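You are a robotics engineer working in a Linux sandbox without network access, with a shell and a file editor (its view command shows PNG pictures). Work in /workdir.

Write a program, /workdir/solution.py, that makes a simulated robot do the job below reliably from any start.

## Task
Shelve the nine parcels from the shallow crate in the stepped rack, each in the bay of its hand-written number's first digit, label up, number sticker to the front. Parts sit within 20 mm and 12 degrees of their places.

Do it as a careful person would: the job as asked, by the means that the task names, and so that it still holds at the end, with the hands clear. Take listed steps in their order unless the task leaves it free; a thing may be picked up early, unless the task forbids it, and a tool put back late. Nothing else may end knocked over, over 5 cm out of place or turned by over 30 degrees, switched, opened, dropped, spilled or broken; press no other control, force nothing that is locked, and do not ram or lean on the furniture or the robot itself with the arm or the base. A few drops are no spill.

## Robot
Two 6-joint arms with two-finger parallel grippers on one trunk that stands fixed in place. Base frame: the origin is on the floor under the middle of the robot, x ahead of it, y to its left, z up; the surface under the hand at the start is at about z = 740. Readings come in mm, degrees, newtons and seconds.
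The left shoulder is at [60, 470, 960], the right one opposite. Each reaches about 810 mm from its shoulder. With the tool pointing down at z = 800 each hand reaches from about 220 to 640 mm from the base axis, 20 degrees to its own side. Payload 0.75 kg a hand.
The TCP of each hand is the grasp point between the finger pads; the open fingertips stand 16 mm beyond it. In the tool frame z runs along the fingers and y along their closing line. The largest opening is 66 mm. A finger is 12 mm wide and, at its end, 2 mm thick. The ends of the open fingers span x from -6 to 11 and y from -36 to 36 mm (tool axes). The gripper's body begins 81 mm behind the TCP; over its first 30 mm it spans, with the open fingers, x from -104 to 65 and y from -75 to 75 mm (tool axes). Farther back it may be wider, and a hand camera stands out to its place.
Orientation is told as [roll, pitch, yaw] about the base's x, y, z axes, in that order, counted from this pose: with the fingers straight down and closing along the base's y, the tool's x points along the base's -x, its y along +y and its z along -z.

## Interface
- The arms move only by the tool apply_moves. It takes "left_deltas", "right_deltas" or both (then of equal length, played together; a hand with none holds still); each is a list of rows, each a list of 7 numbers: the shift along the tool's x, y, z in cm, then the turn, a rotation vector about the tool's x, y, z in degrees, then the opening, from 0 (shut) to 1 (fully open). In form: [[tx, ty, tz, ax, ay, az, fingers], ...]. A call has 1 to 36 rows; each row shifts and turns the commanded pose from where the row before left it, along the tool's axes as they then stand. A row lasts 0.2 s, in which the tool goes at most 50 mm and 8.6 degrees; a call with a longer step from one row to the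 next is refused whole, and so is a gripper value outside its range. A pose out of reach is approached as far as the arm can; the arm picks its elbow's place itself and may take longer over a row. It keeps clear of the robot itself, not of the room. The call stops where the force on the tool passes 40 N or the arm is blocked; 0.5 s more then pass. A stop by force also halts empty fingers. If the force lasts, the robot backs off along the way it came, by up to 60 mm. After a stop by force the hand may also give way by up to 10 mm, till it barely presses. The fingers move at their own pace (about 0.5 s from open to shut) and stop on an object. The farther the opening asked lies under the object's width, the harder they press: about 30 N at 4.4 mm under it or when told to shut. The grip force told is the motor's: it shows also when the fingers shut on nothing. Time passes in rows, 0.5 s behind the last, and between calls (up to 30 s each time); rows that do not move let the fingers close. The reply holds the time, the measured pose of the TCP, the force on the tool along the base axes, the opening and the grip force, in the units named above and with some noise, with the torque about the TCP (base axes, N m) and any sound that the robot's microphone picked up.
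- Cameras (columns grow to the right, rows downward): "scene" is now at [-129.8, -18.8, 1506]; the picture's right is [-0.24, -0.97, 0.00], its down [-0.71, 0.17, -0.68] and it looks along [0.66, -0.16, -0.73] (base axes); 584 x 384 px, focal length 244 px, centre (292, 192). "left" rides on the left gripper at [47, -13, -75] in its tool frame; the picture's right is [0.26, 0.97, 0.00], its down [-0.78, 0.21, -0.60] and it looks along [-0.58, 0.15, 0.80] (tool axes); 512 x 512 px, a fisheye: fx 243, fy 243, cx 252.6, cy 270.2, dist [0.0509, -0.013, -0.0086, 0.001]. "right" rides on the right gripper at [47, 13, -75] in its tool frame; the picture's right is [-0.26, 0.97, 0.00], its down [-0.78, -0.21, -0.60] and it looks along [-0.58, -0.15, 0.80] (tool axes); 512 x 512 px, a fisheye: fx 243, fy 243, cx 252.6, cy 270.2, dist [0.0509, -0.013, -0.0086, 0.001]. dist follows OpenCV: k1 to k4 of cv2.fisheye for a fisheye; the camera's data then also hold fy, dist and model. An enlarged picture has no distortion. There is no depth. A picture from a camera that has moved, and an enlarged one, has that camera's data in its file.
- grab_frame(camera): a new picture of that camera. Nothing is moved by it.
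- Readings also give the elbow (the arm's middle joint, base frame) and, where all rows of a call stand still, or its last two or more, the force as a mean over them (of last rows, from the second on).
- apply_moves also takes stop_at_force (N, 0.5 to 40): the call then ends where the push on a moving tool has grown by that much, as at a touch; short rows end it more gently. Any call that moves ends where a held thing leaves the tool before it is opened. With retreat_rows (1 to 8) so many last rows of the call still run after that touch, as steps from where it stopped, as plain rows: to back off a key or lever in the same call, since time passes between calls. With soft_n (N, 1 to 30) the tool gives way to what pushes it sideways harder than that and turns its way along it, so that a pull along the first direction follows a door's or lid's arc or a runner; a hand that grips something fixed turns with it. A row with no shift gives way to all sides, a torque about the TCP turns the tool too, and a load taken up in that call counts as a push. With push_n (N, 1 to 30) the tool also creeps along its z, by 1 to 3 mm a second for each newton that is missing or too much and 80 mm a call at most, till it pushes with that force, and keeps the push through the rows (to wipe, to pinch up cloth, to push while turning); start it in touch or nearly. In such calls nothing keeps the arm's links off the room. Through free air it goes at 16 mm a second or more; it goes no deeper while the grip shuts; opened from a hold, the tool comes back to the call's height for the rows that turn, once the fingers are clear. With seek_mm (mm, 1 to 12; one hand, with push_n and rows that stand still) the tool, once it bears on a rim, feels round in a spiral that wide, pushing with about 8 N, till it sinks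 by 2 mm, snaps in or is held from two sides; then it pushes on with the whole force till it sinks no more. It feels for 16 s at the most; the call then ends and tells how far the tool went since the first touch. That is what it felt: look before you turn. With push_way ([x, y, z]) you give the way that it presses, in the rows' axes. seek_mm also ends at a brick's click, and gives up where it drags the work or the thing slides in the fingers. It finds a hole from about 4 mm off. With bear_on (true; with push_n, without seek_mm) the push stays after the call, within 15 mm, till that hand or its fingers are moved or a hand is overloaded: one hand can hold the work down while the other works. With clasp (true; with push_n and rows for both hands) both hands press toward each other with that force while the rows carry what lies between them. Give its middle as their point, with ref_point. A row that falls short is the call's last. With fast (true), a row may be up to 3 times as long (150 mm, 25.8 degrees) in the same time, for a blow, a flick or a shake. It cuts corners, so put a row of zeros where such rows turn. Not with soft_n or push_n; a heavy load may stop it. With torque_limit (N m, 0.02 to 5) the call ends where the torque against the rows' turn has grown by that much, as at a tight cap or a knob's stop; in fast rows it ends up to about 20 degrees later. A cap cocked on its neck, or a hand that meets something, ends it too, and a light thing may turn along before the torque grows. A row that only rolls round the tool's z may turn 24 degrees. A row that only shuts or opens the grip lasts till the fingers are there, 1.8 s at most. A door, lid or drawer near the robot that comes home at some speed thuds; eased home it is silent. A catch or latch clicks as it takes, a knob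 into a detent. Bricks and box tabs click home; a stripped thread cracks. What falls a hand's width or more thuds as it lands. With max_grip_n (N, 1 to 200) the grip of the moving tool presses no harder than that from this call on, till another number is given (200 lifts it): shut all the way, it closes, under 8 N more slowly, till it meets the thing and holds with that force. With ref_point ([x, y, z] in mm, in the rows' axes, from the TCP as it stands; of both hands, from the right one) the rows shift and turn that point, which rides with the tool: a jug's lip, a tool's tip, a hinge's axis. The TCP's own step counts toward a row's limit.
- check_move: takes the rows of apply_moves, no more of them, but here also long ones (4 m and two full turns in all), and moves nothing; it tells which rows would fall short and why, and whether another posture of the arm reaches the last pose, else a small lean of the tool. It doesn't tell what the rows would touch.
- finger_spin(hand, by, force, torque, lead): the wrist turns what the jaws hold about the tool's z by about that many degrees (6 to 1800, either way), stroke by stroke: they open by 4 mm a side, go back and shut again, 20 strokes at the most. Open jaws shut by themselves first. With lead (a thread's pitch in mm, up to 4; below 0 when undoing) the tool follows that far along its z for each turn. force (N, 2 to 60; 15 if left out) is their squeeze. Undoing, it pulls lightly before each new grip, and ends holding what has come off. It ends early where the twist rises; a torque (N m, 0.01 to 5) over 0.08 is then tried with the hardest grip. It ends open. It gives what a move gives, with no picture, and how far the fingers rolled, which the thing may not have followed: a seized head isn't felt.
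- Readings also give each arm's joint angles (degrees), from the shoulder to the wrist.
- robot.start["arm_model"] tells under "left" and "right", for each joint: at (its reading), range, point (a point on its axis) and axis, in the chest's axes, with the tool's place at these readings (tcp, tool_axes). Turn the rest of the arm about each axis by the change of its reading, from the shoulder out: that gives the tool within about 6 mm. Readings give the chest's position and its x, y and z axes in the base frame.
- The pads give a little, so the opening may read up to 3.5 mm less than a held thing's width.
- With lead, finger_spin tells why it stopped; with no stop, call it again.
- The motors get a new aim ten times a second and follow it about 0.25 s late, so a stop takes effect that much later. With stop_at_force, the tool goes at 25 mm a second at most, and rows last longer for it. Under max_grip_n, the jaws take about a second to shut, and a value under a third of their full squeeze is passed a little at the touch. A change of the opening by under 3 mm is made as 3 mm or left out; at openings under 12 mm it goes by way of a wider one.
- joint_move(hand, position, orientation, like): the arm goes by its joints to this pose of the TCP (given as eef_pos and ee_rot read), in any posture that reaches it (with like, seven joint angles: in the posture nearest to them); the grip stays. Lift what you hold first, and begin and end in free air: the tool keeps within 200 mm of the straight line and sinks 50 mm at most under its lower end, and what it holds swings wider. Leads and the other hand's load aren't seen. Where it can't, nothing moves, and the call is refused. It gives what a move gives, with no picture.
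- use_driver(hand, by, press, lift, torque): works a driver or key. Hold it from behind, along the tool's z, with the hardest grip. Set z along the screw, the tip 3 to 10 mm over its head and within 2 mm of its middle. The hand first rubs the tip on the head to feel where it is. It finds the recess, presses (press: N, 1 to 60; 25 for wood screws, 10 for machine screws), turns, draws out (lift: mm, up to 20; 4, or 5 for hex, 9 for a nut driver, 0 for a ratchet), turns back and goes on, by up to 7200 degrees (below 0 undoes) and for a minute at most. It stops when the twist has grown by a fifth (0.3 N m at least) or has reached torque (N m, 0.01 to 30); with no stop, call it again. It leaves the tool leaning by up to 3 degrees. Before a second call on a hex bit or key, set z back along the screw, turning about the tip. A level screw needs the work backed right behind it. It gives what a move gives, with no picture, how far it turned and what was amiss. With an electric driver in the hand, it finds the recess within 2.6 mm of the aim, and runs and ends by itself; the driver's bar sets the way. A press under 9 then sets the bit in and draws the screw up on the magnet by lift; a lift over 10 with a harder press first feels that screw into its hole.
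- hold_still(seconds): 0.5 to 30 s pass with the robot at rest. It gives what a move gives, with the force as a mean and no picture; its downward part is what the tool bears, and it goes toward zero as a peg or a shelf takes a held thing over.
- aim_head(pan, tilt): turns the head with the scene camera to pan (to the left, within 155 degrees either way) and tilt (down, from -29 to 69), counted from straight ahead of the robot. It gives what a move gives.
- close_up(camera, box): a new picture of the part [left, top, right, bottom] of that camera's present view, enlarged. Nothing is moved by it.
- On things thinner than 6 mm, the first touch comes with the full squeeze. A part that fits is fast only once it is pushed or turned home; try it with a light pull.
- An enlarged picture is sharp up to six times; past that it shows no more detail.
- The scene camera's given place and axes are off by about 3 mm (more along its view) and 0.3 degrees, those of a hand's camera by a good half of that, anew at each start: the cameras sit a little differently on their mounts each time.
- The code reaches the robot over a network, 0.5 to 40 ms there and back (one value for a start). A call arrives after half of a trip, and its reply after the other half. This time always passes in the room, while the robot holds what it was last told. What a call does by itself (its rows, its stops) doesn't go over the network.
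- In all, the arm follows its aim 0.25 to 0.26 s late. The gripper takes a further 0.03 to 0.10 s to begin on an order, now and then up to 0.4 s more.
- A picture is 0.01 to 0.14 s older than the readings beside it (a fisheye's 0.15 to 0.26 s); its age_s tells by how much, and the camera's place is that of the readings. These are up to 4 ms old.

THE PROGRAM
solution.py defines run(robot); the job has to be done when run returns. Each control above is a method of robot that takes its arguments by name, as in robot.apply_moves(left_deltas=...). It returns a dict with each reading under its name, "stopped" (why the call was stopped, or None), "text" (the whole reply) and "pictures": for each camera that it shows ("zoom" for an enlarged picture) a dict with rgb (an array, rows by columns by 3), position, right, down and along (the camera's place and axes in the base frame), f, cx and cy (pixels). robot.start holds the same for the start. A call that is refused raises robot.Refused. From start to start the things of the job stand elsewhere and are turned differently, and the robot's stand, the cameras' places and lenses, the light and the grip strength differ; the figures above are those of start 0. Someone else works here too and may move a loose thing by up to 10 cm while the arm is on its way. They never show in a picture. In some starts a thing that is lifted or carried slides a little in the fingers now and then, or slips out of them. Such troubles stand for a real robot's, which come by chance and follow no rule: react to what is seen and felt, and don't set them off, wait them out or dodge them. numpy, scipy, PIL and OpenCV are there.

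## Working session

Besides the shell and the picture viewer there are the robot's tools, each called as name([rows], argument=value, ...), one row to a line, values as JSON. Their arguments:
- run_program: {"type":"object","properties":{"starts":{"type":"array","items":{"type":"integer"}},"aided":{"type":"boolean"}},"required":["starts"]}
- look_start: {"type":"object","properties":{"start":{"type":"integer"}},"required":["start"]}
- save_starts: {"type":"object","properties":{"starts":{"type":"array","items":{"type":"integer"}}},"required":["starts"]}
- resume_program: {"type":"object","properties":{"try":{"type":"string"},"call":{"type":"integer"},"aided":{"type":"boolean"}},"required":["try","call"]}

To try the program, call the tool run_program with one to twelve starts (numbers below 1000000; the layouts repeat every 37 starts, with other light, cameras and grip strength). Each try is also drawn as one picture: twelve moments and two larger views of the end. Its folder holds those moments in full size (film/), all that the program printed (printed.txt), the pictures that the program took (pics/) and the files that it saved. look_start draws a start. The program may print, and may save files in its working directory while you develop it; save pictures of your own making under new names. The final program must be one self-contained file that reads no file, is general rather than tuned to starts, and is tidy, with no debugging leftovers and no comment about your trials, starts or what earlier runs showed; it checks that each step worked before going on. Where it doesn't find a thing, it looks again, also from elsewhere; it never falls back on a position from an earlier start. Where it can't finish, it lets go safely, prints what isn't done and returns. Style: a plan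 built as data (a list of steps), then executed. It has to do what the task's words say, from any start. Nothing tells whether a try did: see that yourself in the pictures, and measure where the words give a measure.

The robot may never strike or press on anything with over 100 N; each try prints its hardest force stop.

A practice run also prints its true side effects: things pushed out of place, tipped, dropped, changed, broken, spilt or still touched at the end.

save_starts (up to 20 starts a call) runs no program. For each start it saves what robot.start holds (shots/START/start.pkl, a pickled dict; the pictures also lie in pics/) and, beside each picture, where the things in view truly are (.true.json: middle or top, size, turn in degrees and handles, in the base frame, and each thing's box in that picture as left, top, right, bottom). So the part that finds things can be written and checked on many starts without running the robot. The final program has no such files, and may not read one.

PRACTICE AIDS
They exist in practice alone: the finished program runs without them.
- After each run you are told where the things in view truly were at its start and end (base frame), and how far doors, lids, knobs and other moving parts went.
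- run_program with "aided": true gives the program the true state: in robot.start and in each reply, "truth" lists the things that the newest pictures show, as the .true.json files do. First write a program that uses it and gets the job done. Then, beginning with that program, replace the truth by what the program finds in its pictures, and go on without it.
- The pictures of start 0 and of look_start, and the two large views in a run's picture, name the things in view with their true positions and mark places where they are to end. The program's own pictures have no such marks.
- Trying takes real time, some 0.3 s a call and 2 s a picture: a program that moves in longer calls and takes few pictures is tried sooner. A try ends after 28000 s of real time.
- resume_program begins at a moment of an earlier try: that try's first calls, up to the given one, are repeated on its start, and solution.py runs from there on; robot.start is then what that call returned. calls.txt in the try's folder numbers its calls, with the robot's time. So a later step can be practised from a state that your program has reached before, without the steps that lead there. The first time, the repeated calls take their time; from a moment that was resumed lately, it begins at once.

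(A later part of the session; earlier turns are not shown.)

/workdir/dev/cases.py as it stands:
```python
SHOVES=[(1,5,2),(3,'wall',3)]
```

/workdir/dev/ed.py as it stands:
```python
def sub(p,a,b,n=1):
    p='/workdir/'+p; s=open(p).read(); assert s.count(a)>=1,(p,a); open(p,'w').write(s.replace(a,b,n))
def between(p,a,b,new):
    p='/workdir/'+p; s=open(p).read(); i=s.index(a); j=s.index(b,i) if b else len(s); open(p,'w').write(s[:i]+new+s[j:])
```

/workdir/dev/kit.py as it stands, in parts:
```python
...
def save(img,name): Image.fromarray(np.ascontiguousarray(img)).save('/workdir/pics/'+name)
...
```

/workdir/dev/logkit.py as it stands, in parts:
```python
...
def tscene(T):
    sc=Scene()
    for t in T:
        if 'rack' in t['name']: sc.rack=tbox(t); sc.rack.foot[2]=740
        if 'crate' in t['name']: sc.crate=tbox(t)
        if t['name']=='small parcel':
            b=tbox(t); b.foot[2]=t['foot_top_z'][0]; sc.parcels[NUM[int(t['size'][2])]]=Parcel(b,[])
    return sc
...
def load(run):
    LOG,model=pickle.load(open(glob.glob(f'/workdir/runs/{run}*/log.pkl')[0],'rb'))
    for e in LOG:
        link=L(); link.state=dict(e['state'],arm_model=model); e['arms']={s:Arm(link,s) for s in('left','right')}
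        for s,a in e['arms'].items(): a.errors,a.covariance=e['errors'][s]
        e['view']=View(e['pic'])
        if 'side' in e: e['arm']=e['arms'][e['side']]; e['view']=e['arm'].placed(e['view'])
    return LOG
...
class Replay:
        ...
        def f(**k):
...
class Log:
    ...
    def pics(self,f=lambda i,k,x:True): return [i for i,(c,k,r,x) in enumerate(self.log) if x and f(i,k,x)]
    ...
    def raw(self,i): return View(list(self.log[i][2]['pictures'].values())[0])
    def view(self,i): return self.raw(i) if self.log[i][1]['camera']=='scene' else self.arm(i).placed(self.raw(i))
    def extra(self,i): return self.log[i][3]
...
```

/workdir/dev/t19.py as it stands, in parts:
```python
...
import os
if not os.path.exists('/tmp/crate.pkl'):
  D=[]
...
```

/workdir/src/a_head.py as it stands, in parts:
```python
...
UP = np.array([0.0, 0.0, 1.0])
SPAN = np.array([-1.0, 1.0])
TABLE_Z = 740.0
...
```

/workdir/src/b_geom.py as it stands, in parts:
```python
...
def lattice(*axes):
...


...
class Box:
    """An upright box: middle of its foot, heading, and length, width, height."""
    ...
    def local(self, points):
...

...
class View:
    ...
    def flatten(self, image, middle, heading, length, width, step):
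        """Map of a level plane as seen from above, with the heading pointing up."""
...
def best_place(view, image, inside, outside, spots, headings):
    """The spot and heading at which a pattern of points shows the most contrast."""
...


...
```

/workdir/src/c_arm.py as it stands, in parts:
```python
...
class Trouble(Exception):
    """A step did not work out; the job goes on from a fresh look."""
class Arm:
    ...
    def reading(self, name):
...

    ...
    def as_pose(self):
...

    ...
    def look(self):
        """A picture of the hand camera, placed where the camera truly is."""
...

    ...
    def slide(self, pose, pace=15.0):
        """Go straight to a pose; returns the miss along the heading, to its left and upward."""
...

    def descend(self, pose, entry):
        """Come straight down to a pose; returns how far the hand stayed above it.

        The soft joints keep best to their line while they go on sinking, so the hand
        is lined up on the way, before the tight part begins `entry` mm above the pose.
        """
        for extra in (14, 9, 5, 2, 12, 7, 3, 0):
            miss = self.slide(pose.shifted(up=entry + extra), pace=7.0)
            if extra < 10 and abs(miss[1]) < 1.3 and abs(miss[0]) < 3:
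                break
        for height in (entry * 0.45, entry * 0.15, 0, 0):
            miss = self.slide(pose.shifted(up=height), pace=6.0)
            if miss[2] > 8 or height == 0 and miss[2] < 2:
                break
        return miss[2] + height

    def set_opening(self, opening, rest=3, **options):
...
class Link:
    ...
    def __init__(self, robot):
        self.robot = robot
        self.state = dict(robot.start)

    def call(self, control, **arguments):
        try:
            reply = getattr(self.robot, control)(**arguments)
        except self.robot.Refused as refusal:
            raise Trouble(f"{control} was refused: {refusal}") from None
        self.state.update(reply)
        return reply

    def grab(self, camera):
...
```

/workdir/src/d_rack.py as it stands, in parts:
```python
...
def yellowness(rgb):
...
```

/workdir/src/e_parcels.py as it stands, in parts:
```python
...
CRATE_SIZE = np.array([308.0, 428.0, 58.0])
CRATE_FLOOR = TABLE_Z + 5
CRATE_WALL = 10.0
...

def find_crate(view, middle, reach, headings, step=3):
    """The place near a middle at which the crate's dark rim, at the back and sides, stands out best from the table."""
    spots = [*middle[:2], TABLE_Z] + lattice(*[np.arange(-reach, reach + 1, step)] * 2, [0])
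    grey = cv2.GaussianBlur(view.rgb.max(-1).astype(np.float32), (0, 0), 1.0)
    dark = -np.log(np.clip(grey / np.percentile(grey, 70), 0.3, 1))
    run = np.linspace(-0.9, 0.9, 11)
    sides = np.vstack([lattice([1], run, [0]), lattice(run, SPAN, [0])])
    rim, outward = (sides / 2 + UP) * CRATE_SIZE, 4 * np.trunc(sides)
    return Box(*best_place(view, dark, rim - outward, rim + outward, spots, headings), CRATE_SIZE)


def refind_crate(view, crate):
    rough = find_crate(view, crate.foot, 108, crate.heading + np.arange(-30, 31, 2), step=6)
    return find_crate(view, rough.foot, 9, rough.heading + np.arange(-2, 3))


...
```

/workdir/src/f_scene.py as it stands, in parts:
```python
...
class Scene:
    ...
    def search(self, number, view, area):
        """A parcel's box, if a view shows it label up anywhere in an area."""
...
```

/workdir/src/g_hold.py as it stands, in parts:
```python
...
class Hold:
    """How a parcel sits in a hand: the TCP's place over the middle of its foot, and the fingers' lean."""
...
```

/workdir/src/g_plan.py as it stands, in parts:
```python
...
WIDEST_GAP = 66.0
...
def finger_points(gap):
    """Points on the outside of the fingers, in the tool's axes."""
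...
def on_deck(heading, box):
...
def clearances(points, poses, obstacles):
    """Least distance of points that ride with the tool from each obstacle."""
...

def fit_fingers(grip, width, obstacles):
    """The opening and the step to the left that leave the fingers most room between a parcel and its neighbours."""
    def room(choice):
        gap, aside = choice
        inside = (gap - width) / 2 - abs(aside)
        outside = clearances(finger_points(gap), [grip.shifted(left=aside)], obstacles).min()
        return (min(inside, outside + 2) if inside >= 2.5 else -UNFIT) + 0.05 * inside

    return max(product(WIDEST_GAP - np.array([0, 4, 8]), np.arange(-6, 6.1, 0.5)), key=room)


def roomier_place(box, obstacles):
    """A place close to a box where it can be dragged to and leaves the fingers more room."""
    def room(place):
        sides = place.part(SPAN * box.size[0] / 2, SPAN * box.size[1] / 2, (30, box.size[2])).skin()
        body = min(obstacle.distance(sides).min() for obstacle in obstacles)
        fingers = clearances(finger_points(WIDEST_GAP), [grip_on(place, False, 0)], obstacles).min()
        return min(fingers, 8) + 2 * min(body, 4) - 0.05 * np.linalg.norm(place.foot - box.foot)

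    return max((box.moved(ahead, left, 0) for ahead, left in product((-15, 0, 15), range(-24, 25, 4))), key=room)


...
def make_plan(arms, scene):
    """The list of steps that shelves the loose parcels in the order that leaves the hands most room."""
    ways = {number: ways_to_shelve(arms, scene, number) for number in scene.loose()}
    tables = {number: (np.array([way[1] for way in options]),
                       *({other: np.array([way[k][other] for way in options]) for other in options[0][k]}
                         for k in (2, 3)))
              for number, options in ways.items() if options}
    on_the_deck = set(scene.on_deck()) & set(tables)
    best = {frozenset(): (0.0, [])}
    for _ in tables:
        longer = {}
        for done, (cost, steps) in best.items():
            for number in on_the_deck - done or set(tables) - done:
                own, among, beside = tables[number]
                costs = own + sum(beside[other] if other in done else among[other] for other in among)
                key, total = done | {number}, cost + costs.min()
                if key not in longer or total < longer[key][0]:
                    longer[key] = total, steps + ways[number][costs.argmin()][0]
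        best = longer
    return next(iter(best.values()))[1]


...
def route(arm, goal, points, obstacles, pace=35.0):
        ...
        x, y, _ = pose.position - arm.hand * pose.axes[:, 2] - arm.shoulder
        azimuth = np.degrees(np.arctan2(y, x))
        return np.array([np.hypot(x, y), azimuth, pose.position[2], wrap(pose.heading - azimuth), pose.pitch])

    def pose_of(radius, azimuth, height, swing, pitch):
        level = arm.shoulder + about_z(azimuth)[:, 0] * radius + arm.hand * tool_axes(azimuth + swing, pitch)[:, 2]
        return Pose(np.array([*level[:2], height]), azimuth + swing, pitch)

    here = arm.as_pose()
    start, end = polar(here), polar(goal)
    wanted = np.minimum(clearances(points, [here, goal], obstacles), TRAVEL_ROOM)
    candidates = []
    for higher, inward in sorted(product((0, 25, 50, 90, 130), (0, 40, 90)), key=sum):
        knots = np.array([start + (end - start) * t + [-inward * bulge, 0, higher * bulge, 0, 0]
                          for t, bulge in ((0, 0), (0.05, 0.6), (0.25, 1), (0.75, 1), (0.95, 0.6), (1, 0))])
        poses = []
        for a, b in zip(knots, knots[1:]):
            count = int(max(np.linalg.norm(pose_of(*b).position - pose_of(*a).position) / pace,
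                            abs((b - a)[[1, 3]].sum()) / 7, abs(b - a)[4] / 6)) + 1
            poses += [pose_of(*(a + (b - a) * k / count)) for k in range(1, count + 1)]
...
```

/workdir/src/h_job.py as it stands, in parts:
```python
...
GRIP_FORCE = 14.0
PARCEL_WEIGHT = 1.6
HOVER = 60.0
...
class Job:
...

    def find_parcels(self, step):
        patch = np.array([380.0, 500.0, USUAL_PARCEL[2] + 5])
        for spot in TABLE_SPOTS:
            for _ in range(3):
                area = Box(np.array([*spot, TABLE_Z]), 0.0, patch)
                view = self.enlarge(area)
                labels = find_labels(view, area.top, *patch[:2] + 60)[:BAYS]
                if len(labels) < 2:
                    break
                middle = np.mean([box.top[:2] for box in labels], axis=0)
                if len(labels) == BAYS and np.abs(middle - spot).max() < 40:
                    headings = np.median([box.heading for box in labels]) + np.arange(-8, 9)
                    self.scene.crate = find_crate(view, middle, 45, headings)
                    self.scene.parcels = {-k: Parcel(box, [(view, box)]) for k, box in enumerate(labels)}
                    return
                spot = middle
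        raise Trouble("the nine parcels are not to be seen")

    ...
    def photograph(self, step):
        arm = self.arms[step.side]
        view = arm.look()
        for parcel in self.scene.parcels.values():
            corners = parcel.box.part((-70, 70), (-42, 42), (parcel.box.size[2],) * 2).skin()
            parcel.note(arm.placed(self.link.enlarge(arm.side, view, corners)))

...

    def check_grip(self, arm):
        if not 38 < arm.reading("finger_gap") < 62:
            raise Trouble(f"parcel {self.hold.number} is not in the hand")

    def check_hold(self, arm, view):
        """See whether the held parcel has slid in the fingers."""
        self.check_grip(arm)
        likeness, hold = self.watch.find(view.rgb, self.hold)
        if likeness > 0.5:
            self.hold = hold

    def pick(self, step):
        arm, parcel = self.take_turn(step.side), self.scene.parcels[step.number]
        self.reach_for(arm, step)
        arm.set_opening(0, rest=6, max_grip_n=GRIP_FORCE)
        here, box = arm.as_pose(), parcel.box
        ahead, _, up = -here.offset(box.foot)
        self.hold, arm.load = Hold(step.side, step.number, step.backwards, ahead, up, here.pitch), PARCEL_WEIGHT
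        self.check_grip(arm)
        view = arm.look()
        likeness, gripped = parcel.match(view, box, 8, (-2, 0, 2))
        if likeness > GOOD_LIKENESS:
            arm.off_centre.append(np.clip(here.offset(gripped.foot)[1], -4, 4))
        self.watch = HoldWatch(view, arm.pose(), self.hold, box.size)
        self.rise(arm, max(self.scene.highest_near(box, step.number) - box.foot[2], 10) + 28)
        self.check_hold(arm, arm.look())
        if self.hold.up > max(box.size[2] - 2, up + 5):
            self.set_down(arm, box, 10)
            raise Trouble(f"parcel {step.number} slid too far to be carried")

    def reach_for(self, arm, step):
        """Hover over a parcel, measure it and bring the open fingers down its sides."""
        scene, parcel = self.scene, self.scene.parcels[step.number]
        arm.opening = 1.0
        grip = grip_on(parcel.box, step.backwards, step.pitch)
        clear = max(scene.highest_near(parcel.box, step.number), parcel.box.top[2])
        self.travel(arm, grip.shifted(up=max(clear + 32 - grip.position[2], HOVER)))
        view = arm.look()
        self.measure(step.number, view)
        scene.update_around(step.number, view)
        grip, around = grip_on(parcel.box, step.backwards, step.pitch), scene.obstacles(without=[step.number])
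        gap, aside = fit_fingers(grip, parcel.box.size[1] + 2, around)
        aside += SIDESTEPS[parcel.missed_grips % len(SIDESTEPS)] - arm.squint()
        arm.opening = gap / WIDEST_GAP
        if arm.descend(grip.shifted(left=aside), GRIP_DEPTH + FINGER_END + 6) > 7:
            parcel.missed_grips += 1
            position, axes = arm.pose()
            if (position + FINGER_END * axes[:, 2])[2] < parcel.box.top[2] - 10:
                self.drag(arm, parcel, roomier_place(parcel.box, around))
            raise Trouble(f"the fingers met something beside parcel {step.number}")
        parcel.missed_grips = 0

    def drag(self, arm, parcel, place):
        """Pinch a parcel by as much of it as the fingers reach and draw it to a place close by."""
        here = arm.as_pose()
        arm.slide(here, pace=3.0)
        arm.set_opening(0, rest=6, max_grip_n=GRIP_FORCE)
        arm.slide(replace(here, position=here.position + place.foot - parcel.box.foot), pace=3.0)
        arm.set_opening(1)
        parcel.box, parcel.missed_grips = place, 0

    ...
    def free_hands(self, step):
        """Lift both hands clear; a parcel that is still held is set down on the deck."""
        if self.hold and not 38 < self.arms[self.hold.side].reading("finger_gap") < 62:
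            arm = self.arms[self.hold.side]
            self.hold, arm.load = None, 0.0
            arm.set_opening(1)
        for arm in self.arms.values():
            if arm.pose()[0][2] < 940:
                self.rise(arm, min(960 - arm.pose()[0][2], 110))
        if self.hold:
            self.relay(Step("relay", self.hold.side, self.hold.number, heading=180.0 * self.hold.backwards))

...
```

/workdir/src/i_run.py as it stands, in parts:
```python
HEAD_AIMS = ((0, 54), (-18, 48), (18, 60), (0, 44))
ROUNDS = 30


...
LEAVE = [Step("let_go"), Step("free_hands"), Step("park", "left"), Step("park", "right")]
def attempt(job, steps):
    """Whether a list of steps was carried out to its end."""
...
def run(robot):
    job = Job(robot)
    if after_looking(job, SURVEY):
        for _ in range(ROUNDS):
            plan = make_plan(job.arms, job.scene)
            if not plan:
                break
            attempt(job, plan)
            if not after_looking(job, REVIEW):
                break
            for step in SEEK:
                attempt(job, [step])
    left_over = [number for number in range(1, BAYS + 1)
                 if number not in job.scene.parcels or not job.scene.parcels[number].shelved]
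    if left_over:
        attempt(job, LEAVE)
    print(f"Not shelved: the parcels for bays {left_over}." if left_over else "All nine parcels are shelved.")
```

```bash
cd /workdir && cat dev/logkit.py && cat > dev/t21.py <<'EOF'
import glob,re,numpy as np
# lift miss + grip reading vs measured width, z misses in descents
lift=[];down=[];gaps={}
for d in sorted(glob.glob('/workdir/runs/02[01]*/trace.txt')+glob.glob('/workdir/runs/019*/trace.txt')):
    L=open(d).read().split('\n'); step=None; state=0
    for i,l in enumerate(L):
        if l.startswith('--'): step=l.split(); state=0
        if step and step[1]=='pick':
            if 'max_grip_n' in l:
                state=1; g=float(re.search(r'gap ([\d.]+)',l).group(1)); gaps.setdefault(step[3],[]).append(g)
            elif state==1 and l.strip().startswith('miss'):
                v=[float(x) for x in re.findall(r'-?\d+\.\d*',l)]; f=re.search(r"F \[(.*?)\]",L[i-1] if 'F [' in L[i-1] else L[i-2]).group(1); lift.append((v[2],float(f.split(',')[2]),d.split('/')[-2],step[3])); state=2
            elif state==0 and l.strip().startswith('miss'):
                v=[float(x) for x in re.findall(r'-?\d+\.\d*',l)]; down.append(v[2])
lift.sort(); print(lift[:10],lift[-3:]); print(np.percentile([x[1] for x in lift],[0,1,5,50,95,100]))
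print(np.percentile(down,[0,1,5,50,90,95,98,99,100]))
for k in sorted(gaps): print(k,np.percentile(gaps[k],[0,10,50,90,100]))
EOF
python dev/t21.py
```

```text
import sys,pickle,time,glob; sys.path.insert(0,'/workdir/dev')
from kit import save,grid,plot,truth
exec(''.join(open(f).read() for f in sorted(glob.glob('/workdir/src/[a-y]_*.py'))))
np.set_printoptions(suppress=True,linewidth=200,precision=2)
NUM={61:1,77:2,57:3,69:4,65:5,81:6,73:7,59:8,55:9}
def tbox(t): return Box(np.array([*t['centre'][:2],t['centre'][2]-t['size'][2]/2],float),t['yaw']+90,np.array(t['size'],float)[[1,0,2]])
def tscene(T):
    sc=Scene()
    for t in T:
        if 'rack' in t['name']: sc.rack=tbox(t); sc.rack.foot[2]=740
        if 'crate' in t['name']: sc.crate=tbox(t)
        if t['name']=='small parcel':
            b=tbox(t); b.foot[2]=t['foot_top_z'][0]; sc.parcels[NUM[int(t['size'][2])]]=Parcel(b,[])
    return sc
class L: pass
def load(run):
    LOG,model=pickle.load(open(glob.glob(f'/workdir/runs/{run}*/log.pkl')[0],'rb'))
    for e in LOG:
        link=L(); link.state=dict(e['state'],arm_model=model); e['arms']={s:Arm(link,s) for s in('left','right')}
        for s,a in e['arms'].items(): a.errors,a.covariance=e['errors'][s]
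        e['view']=View(e['pic'])
        if 'side' in e: e['arm']=e['arms'][e['side']]; e['view']=e['arm'].placed(e['view'])
    return LOG
def draw(img,view,box,col=(0,255,0),top_only=False):
    C=box.world(lattice((-.5,.5),(-.5,.5),(0,1))*box.size)
    for i in range(8):
        for b in (1,2,4):
            if i&b==0 and (not top_only or (i&1 and b!=1)):
                P=view.project(np.linspace(C[i],C[i|b],10)); cv2.polylines(img,[np.round((P-.5)*16).astype(np.int32)],False,col,1,cv2.LINE_AA,4)
    return img
class Replay:
    class Refused(Exception): pass
    def __init__(self,run):
        self.dir=sorted(glob.glob(f'/workdir/runs/{run}'))[0]; self.log=pickle.load(open(self.dir+'/log.pkl','rb')); self.start=self.log[0][2]; self.k=0
        self.seed=int(self.dir.split('start')[-1]); self.truth=tscene(truth(self.seed))
    def __getattr__(self,name):
        def f(**k):
            self.k+=1; c,_,r,_=self.log[self.k]; assert c==name,(c,name,self.k); return r
        return f
def replay(run,steps):
    R=Replay(run); job=Job(R)
    def travel(arm,goal):
        while R.log[R.k+1][0]=='apply_moves': job.link.call('apply_moves')
    job.travel=travel; Arm.slide=lambda s,*a,**k: travel(s,None)
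    job.execute(steps); return R,job
def nearest(R,box): return min(R.truth.parcels.items(),key=lambda p:np.linalg.norm((p[1].box.top-box.top)[:2]))
class Log:
    def __init__(self,run):
        self.dir=sorted(glob.glob(f'/workdir/runs/{run}'))[0]; self.log=pickle.load(open(self.dir+'/log.pkl','rb')); self.seed=int(self.dir.split('start')[-1])
    def pics(self,f=lambda i,k,x:True): return [i for i,(c,k,r,x) in enumerate(self.log) if x and f(i,k,x)]
    def arm(self,i):
        c,k,r,x=self.log[i]; link=L(); link.state={}; [link.state.update(e[2]) for e in self.log[:i+1]]; a=Arm(link,k['camera']); a.errors,a.covariance=x['errors'][a.side]; return a
    def raw(self,i): return View(list(self.log[i][2]['pictures'].values())[0])
    def view(self,i): return self.raw(i) if self.log[i][1]['camera']=='scene' else self.arm(i).placed(self.raw(i))
    def extra(self,i): return self.log[i][3]
    def true(self,i): return {NUM.get(int(t['size'][2])):t for t in self.log[i][2].get('truth') or [] if t['name']=='small parcel'}
[(-10.5, -17.0, '021_start130', '3'), (-6.3, -15.1, '021_start130', '4'), (-5.8, -6.9, '019_start4', '1'), (-4.1, -7.8, '020_start129', '7'), (-4.0, -6.4, '019_start75', '7'), (-3.6, -6.8, '019_start82', '4'), (-3.5, -6.7, '019_start75', '6'), (-3.4, -6.8, '020_start132', '6'), (-3.2, -5.5, '020_start133', '9'), (-2.7, -6.3, '019_start4', '4')] [(21.3, -5.0, '020_start136', '1'), (22.0, -5.4, '019_start82', '5'), (23.9, 0.9, '021_start130', '1')]
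[-17.     -8.341  -7.8    -6.3    -3.7    25.1  ]
[-10.7    -5.8    -3.6     0.8     3.3     4.405   8.004  12.1    25.3  ]
1 [ 0.  52.7 52.9 53.  53.3]
2 [47.6 47.7 47.9 48.1 48.2]
3 [53.5  53.51 53.8  54.   60.8 ]
4 [49.8  49.94 50.2  50.4  58.2 ]
5 [45.5 45.6 45.8 46.  46. ]
6 [51.7 51.8 52.  52.2 52.3]
7 [53.8  53.9  54.05 54.3  54.4 ]
8 [47.5  47.6  47.85 48.09 48.1 ]
9 [50.5 50.7 50.8 51.  51.1]
```

```bash
cd /workdir/dev && cat > t22.py <<'EOF'
from logkit import *
D=pickle.load(open('/tmp/crate.pkl','rb')); print(len(D))
ims=[]
for run,vd,t,k in D[:12:2]:
    v=object.__new__(View); v.__dict__.update(vd); t=Box(**t)
    c=find_crate(v,t.foot+[7,-8,0],45,t.heading+np.arange(-6,7))
    im=v.flatten(v.rgb,t.foot+UP*58,t.heading,400,520,1.0).copy()
    cv2.rectangle(im,(260-214,200-154),(260+214,200+154),(0,255,0),1)
    cv2.putText(im,f'{run} {t.local(c.foot)[:2].round()}',(5,15),0,.5,(255,0,0),1); ims.append(im)
from PIL import Image
Image.fromarray(np.vstack([np.hstack(ims[:3]),np.hstack(ims[3:6])])).save('/tmp/crates.png')
EOF
python t22.py
```

```text
22
```

View /tmp/crates.png

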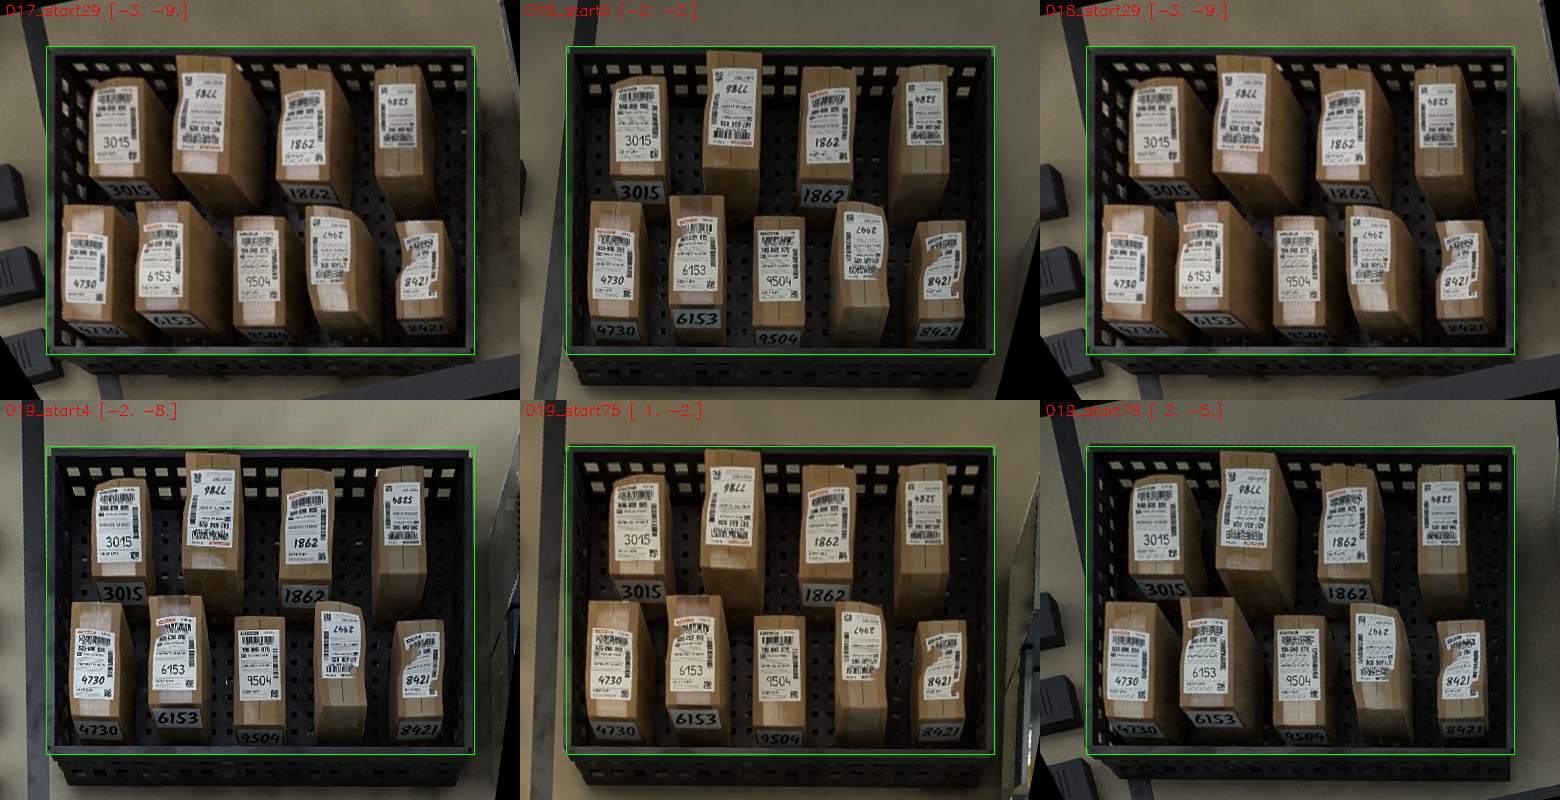

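```bash
cd /workdir/dev && cat > t23.py <<'EOF'
from logkit import *
D=pickle.load(open('/tmp/crate.pkl','rb'))
def fc(view, middle, reach, headings, step, lo,inset,a,ky):
    spots = [*middle[:2], TABLE_Z] + lattice(*[np.arange(-reach, reach + 1, step)] * 2, [0])
    grey = cv2.GaussianBlur(view.rgb.max(-1).astype(np.float32), (0, 0), 1.0)
    dark = -np.log(np.clip(grey / np.percentile(grey, 70), lo, 1)) - ky*yellowness(view.rgb)
    run = np.linspace(-0.9, 0.9, 11)
    sides = np.vstack([lattice([1], run, [0]), lattice(run, SPAN, [0])])
    out=np.trunc(sides); rim = (sides / 2 + UP) * CRATE_SIZE-inset*out
    return Box(*best_place(view, dark, rim - a*out, rim + a*out, spots, headings), CRATE_SIZE)
for P in [(.3,0,4,0),(.3,3,4,0),(.3,3,3,0),(.3,2,2.5,0),(.3,3,3,2),(.3,3,3,5),(.3,2,3,5),(.2,3,3,0),(.45,3,3,0),(.3,4,3,0)]:
    E=[]
    for run,vd,t,k in D:
        v=object.__new__(View); v.__dict__.update(vd); t=Box(**t)
        c=fc(v,t.foot+[7,-8,0],30,t.heading+np.arange(-4,5),2,*P); E.append([*t.local(c.foot)[:2],c.heading-t.heading])
    E=np.array(E); print(P,E.mean(0),E.std(0),np.abs(E).max(0))
EOF
python t23.py
```

```text
(0.3, 0, 4, 0) [-3.34 -5.59 -0.05] [2.07 4.19 0.56] [ 7.54 10.24  1.  ]
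(0.3, 3, 4, 0) [-0.16 -3.55  0.05] [2.12 3.03 0.56] [4.63 7.98 1.  ]
(0.3, 3, 3, 0) [-0.07 -4.54  0.09] [1.94 1.42 0.42] [4.46 6.41 1.  ]
(0.3, 2, 2.5, 0) [-0.5  -5.39 -0.09] [1.95 2.91 0.29] [6.45 8.1  1.  ]
(0.3, 3, 3, 2) [ 0.15 -3.43  0.09] [2.01 1.62 0.42] [4.63 6.03 1.  ]
(0.3, 3, 3, 5) [ 0.13 -2.67  0.14] [1.9  1.61 0.46] [3.77 6.02 1.  ]
(0.3, 2, 3, 5) [-0.53 -0.92 -0.14] [1.76 3.14 0.55] [3.51 8.02 1.  ]
(0.2, 3, 3, 0) [-0.58 -5.   -0.05] [3.01 2.73 0.47] [7.4  8.24 1.  ]
(0.45, 3, 3, 0) [ 0.91 -3.14  0.09] [1.76 3.21 0.42] [3.77 8.02 1.  ]
(0.3, 4, 3, 0) [ 1.41 -3.94  0.  ] [1.96 1.06 0.52] [4.93 6.03 1.  ]
```

```bash
cd /workdir/dev && cat > t24.py <<'EOF'
from logkit import *
import os
if not os.path.exists('/tmp/crate2.pkl'):
  D=[]
  for d in sorted(glob.glob('/workdir/runs/019*/log.pkl')+glob.glob('/workdir/runs/020*/log.pkl')):
    run=d.split('/')[-2]; A=Log(run)
    i=A.pics(lambda i,k,x:x['step']['action']=='find_parcels')[-1]; v=A.raw(i)
    T=[t for j in range(i,0,-1) for t in (A.log[j][2].get('truth') or [])]
    T={ (t['name'],int(t['size'][2])):t for t in T[::-1]}.values(); sc=tscene(T); sc.crate.foot[2]=740
    j=A.pics(lambda i,k,x:x['step']['action']=='pick')[0]; B=A.extra(j)['boxes']
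    bias=np.median([B[n]['foot']-p.box.foot for n,p in sc.parcels.items()],0)*[1,1,0]
    D.append((run,v.__dict__,vars(replace(sc.crate,foot=sc.crate.foot+bias)),0))
  pickle.dump(D,open('/tmp/crate2.pkl','wb'))
src=open('t23.py').read().replace('crate.pkl','crate2.pkl')
exec(src)
EOF
python t24.py
```

```text
Traceback (most recent call last):
  File "/workdir/dev/t24.py", line 9, in <module>
    T={ (t['name'],int(t['size'][2])):t for t in T[::-1]}.values(); sc=tscene(T); sc.crate.foot[2]=740
                                                                                  ^^^^^^^^^^^^^
AttributeError: 'NoneType' object has no attribute 'foot'
```

```bash
cd /workdir/dev && sed -i 's/for j in range(i,0,-1) for t/for j in range(i+30,-1,-1) for t/' t24.py && python t24.py
```

```text
(0.3, 0, 4, 0) [ 0.7  -3.68  0.15] [2.06 4.02 0.73] [ 5.85 10.03  1.  ]
(0.3, 3, 4, 0) [ 3.76 -1.46  0.2 ] [2.39 3.67 0.6 ] [7.   8.41 1.  ]
(0.3, 3, 3, 0) [ 3.53 -2.58  0.05] [2.15 3.2  0.5 ] [7.   6.41 1.  ]
(0.3, 2, 2.5, 0) [ 2.48 -3.82  0.05] [2.07 3.12 0.5 ] [5.5  7.96 1.  ]
(0.3, 3, 3, 2) [ 3.39 -2.29  0.05] [1.86 1.55 0.59] [5.39 3.95 1.  ]
(0.3, 3, 3, 5) [ 3.48  0.08 -0.25] [1.04 3.93 0.99] [ 5.14 13.86  4.  ]
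(0.3, 2, 3, 5) [ 2.63  0.3  -0.15] [1.06 2.3  0.57] [4.96 8.05 1.  ]
(0.2, 3, 3, 0) [ 3.34 -2.79  0.05] [2.06 3.53 0.5 ] [5.39 8.41 1.  ]
(0.45, 3, 3, 0) [ 4.07 -0.68  0.1 ] [2.13 3.98 0.54] [ 6.93 10.05  1.  ]
(0.3, 4, 3, 0) [ 4.6  -3.44  0.  ] [2.06 0.96 0.55] [7.03 5.89 1.  ]
```

```bash
cd /workdir/dev && cat > /tmp/e1.py <<'EOF'
import sys; sys.path.insert(0,'/workdir/dev')
from ed import sub, between
# crate
sub('src/e_parcels.py','def find_crate(view, middle, reach, headings, step=3):','def find_crate(view, middle, reach, headings, step=2):')
sub('src/e_parcels.py','0.3, 1))\n    run','0.3, 1)) - 2 * yellowness(view.rgb)\n    run')
sub('src/e_parcels.py','rim, outward = (sides / 2 + UP) * CRATE_SIZE, 4 * np.trunc(sides)','rim, outward = (sides / 2 + UP) * CRATE_RIM, 3 * np.trunc(sides)')
sub('src/e_parcels.py','CRATE_FLOOR =','CRATE_RIM = np.array([306.0, 422.0, 58.0])\nCRATE_FLOOR =')
sub('src/e_parcels.py','find_crate(view, rough.foot, 9,','find_crate(view, rough.foot, 10,')
# fingers
between('src/g_plan.py','def fit_fingers','def roomier_place','''def fit_fingers(grip, width, obstacles):
    """The opening and the step to the left that put each finger midway between a parcel and what stands beside it."""
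    points, play = finger_points(width), WIDEST_GAP - width
    room = np.array([clearances(points[side * points[:, 1] > 0], [grip], obstacles).min() for side in SPAN])
    spare = np.maximum(room / 2 + 1, 2.5)
    right, left = np.minimum(spare, max(play / 2, play - spare.min()))
    return width + left + right, (left - right) / 2


''')
between('src/g_plan.py','    on_the_deck = set','    return next(iter(best','''    ranks = {number: (number not in scene.on_deck(), scene.parcels[number].missed_grips) for number in tables}
    best = {frozenset(): (0.0, [])}
    for rank in sorted(ranks.values()):
        longer = {}
        for done, (cost, steps) in best.items():
            for number in (n for n in tables if ranks[n] == rank and n not in done):
                own, among, beside = tables[number]
                costs = own + sum(beside[other] if other in done else among[other] for other in among)
                key, total = done | {number}, cost + costs.min()
                if key not in longer or total < longer[key][0]:
                    longer[key] = total, steps + ways[number][costs.argmin()][0]
        best = longer
''')
sub('src/g_plan.py','''    """The list of steps that shelves the loose parcels in the order that leaves the hands most room."""
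''','''    """The list of steps that shelves the loose parcels in the order that leaves the hands most room.

    A parcel on the deck comes first, and one that the fingers did not get around waits for the others.
    """
''')
# descent
sub('src/c_arm.py','for height in (entry * 0.45, entry * 0.15, 0, 0):','for height in (entry * 0.68, entry * 0.4, entry * 0.15, 0, 0):')
sub('src/c_arm.py','''        self.state = dict(robot.start)
''','''        self.state = dict(robot.start)
        self.stops = 0
''')
sub('src/c_arm.py','''        self.state.update(reply)
''','''        self.state.update(reply)
        self.stops += "force" in (reply.get("stopped") or "")
''')
# grip checks
between('src/h_job.py','    def check_grip','    def check_hold','')
sub('src/h_job.py','''        self.check_grip(arm)
        likeness, hold =''','''        if arm.reading("finger_gap") < THINNEST_GRIP:
            raise Trouble(f"parcel {self.hold.number} has left the hand")
        likeness, hold =''')
sub('src/h_job.py','''        arm.set_opening(0, rest=6, max_grip_n=GRIP_FORCE)
        here, box = arm.as_pose(), parcel.box
''','''        self.grip(arm, step.number)
        here, box = arm.as_pose(), parcel.box
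''')
sub('src/h_job.py','''        self.check_grip(arm)
        view = arm.look()''','''        view = arm.look()''')
sub('src/h_job.py','''    def check_hold(self''','''    def grip(self, arm, number):
        """Shut the fingers, and open them again unless they hold as much as one parcel."""
        arm.set_opening(0, rest=6, max_grip_n=GRIP_FORCE)
        if not THINNEST_GRIP < arm.reading("finger_gap") < THICKEST_GRIP:
            arm.set_opening(1)
            self.scene.parcels[number].missed_grips += 1
            raise Trouble(f"the fingers did not close on parcel {number}")

    def check_hold(self''')
sub('src/h_job.py','''self.drag(arm, parcel, roomier_place(parcel.box, around))''','''self.drag(arm, step.number, roomier_place(parcel.box, around))''')
sub('src/h_job.py','''beside parcel {step.number}")
        parcel.missed_grips = 0
''','''beside parcel {step.number}")
''')
sub('src/h_job.py','''        self.hold, arm.load = Hold(''','''        parcel.missed_grips = 0
        self.hold, arm.load = Hold(''')
sub('src/h_job.py','def drag(self, arm, parcel, place):','def drag(self, arm, number, place):')
sub('src/h_job.py','''        here = arm.as_pose()
        arm.slide(here, pace=3.0)
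        arm.set_opening(0, rest=6, max_grip_n=GRIP_FORCE)
''','''        here, parcel = arm.as_pose(), self.scene.parcels[number]
        arm.slide(here, pace=3.0)
        self.grip(arm, number)
''')
sub('src/h_job.py','if self.hold and not 38 < self.arms[self.hold.side].reading("finger_gap") < 62:','if self.hold and self.arms[self.hold.side].reading("finger_gap") < THINNEST_GRIP:')
sub('src/h_job.py','PARCEL_WEIGHT =','THINNEST_GRIP = 38.0\nTHICKEST_GRIP = 57.0\nPARCEL_WEIGHT =')
# run
sub('src/i_run.py','ROUNDS = 30','ROUNDS = 30\nMOST_STOPS = 4')
sub('src/i_run.py','if not plan:','if not plan or job.link.stops > MOST_STOPS:')
sub('src/i_run.py','''    if left_over:
        attempt(job, LEAVE)
''','''    for step in LEAVE if left_over else []:
        attempt(job, [step])
''')
EOF
python /tmp/e1.py && cd /workdir && grep -h -o "stopped in row[^)]*): [a-z ]*" runs/0*/trace.txt | sed 's/row [0-9]*//' | sort | uniq -c; grep -h "left the\|leaves\|slipped" runs/020_start127/trace.txt | head -3 | cut -c1-300
```

```text
      2 stopped in  (left hand): the arm was blocked 
      8 stopped in  (left hand): the force on the tool passed its limit at 
      4 stopped in  (right hand): the force on the tool changed by as much as was asked
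      2 stopped in  (right hand): the held thing left the tool
150 270.0 right 13  [381.5  24.2 890.9] -3.3 18.4 F [1.7, 3.6, 1.8] gap 28.8 0.0 stopped in row 13 (right hand): the held thing left the tool; the commanded pose is now the measured one
   TROUBLE the right hand was stopped: stopped in row 13 (right hand): the held thing left the tool; the commanded pose is now the measured one
```

```bash
cd /workdir/dev && python - <<'EOF'
from ed import sub
sub('src/c_arm.py','self.stops += "force" in (reply.get("stopped") or "")','self.stops += bool(reply.get("stopped"))')
sub('src/i_run.py','MOST_STOPS = 4','MOST_STOPS = 5')
EOF
cd /workdir && echo "SHOVES=[(1,5,7),(3,'wall',7)]" > dev/cases.py && dev/build.sh dev/hook.py dev/shove.py dev/cases.py
```

```text
1761 solution.py
```

run_program(starts=[80,130,5], aided=true)

```text
start 80: the program ran to its end; ended at 1260 s after 687 calls; force stops 0; side effects: none; picture: runs/022_start80/film.png
truly, at the start (base frame, mm): small parcel middle [497.0, 133.0, 776.0], turned -94.0 degrees; small parcel middle [354.0, 105.0, 784.0], turned 89.0 degrees; small parcel middle [504.0, 321.0, 774.0], turned -92.0 degrees; small parcel middle [363.0, 346.0, 780.0], turned -94.0 degrees; small parcel middle [493.0, 39.0, 778.0], turned 89.0 degrees; small parcel middle [360.0, 266.0, 786.0], turned -92.0 degrees; small parcel middle [501.0, 227.0, 782.0], turned 86.0 degrees; small parcel middle [350.0, 25.0, 775.0], turned -91.0 degrees; small parcel middle [357.0, 185.0, 773.0], turned -92.0 degrees; stepped parcel rack middle [416.0, -275.0, 842.0], turned -90.0 degrees; shallow parcel crate middle [428.0, 183.0, 769.0], turned -92.0 degrees
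truly, at the end (base frame, mm): small parcel middle [347.0, -119.0, 811.0], turned -90.0 degrees; small parcel middle [346.0, -200.0, 819.0], turned -87.0 degrees; small parcel middle [346.0, -274.0, 809.0], turned -90.0 degrees; small parcel middle [346.0, -351.0, 815.0], turned -90.0 degrees; small parcel middle [347.0, -426.0, 813.0], turned -90.0 degrees; small parcel middle [484.0, -159.0, 886.0], turned -90.0 degrees; small parcel middle [483.0, -234.0, 882.0], turned -90.0 degrees; small parcel middle [484.0, -310.0, 875.0], turned -88.0 degrees; small parcel middle [483.0, -388.0, 873.0], turned -90.0 degrees; handheld scanner middle [331.0, 600.0, 751.0], turned -93.0 degrees; battery cover middle [280.0, 495.0, 748.0], turned -3.0 degrees; handheld scanner middle [331.0, 698.0, 751.0], turned -89.0 degrees; battery cover middle [370.0, 495.0, 748.0], turned 3.0 degrees; handheld scanner middle [331.0, 795.0, 751.0], turned -92.0 degrees; battery cover middle [460.0, 495.0, 748.0], turned 1.0 degrees; charging dock middle [495.0, 745.0, 761.0], turned -90.0 degrees
parcel 3 is not where it was
the fingers met something beside parcel 5
the fingers met something beside parcel 1
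the fingers met something beside parcel 5
the fingers met something beside parcel 1
the fingers met something beside parcel 1
the fingers met something beside parcel 5
All nine parcels are shelved.

start 130: the program ran to its end; ended at 1227 s after 670 calls; force stops 0; side effects: none; picture: runs/022_start130/film.png
truly, at the start (base frame, mm): small parcel middle [498.0, 50.0, 776.0], turned -89.0 degrees; small parcel middle [357.0, 10.0, 784.0], turned 94.0 degrees; small parcel middle [489.0, 238.0, 774.0], turned -87.0 degrees; small parcel middle [346.0, 251.0, 780.0], turned -89.0 degrees; small parcel middle [502.0, -44.0, 778.0], turned 94.0 degrees; small parcel middle [350.0, 171.0, 786.0], turned -87.0 degrees; small parcel middle [493.0, 144.0, 782.0], turned 91.0 degrees; small parcel middle [361.0, -71.0, 775.0], turned -86.0 degrees; small parcel middle [354.0, 90.0, 773.0], turned -87.0 degrees; stepped parcel rack middle [366.0, -375.0, 842.0], turned -90.0 degrees; shallow parcel crate middle [424.0, 94.0, 769.0], turned -87.0 degrees; battery cover middle [230.0, 395.0, 748.0], turned -3.0 degrees; battery cover middle [320.0, 395.0, 748.0], turned 3.0 degrees
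truly, at the end (base frame, mm): small parcel middle [295.0, -222.0, 811.0], turned -89.0 degrees; small parcel middle [298.0, -295.0, 819.0], turned -91.0 degrees; small parcel middle [299.0, -373.0, 809.0], turned -90.0 degrees; small parcel middle [295.0, -455.0, 815.0], turned -90.0 degrees; small parcel middle [298.0, -530.0, 813.0], turned -90.0 degrees; small parcel middle [433.0, -260.0, 886.0], turned -90.0 degrees; small parcel middle [435.0, -336.0, 882.0], turned -90.0 degrees; small parcel middle [437.0, -413.0, 875.0], turned -89.0 degrees; small parcel middle [435.0, -488.0, 873.0], turned -90.0 degrees; handheld scanner middle [281.0, 598.0, 751.0], turned -89.0 degrees; handheld scanner middle [281.0, 695.0, 751.0], turned -92.0 degrees; handheld scanner middle [281.0, 500.0, 751.0], turned -93.0 degrees; charging dock middle [445.0, 645.0, 761.0], turned -90.0 degrees; handheld scanner middle [281.0, 792.0, 751.0], turned -87.0 degrees; battery cover middle [320.0, 395.0, 748.0], turned 3.0 degrees; battery cover middle [230.0, 395.0, 748.0], turned -3.0 degrees
the fingers met something beside parcel 5
the fingers met something beside parcel 1
the fingers met something beside parcel 3
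the fingers met something beside parcel 5
the fingers met something beside parcel 3
the fingers met something beside parcel 3
the fingers met something beside parcel 3
the fingers met something beside parcel 3
All nine parcels are shelved.

start 5: the program ran to its end; ended at 1051 s after 573 calls; force stops 0; side effects: none; picture: runs/022_start5/film.png
truly, at the start (base frame, mm): small parcel middle [451.0, 135.0, 776.0], turned -88.0 degrees; small parcel middle [311.0, 93.0, 784.0], turned 95.0 degrees; small parcel middle [439.0, 322.0, 774.0], turned -86.0 degrees; small parcel middle [296.0, 334.0, 780.0], turned -88.0 degrees; small parcel middle [456.0, 41.0, 778.0], turned 95.0 degrees; small parcel middle [301.0, 253.0, 786.0], turned -86.0 degrees; small parcel middle [445.0, 229.0, 782.0], turned 92.0 degrees; small parcel middle [316.0, 12.0, 775.0], turned -85.0 degrees; small parcel middle [306.0, 173.0, 773.0], turned -86.0 degrees; stepped parcel rack middle [365.0, -275.0, 842.0], turned -90.0 degrees; shallow parcel crate middle [377.0, 177.0, 769.0], turned -86.0 degrees
truly, at the end (base frame, mm): small parcel middle [294.0, -122.0, 811.0], turned -88.0 degrees; small parcel middle [297.0, -200.0, 819.0], turned -90.0 degrees; small parcel middle [299.0, -272.0, 809.0], turned -90.0 degrees; small parcel middle [296.0, -350.0, 815.0], turned -90.0 degrees; small parcel middle [295.0, -426.0, 813.0], turned -90.0 degrees; small parcel middle [432.0, -159.0, 886.0], turned -90.0 degrees; small parcel middle [435.0, -234.0, 882.0], turned -90.0 degrees; small parcel middle [435.0, -311.0, 875.0], turned -87.0 degrees; small parcel middle [437.0, -386.0, 873.0], turned -90.0 degrees; handheld scanner middle [281.0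, 600.0, 751.0], turned -93.0 degrees; handheld scanner middle [281.0, 698.0, 751.0], turned -89.0 degrees; battery cover middle [320.0, 495.0, 748.0], turned 3.0 degrees; battery cover middle [230.0, 495.0, 748.0], turned -3.0 degrees; battery cover middle [410.0, 495.0, 748.0], turned 1.0 degrees; handheld scanner middle [281.0, 795.0, 751.0], turned -92.0 degrees; charging dock middle [445.0, 745.0, 761.0], turned -90.0 degrees
the fingers met something beside parcel 3
the fingers met something beside parcel 3
All nine parcels are shelved.
```

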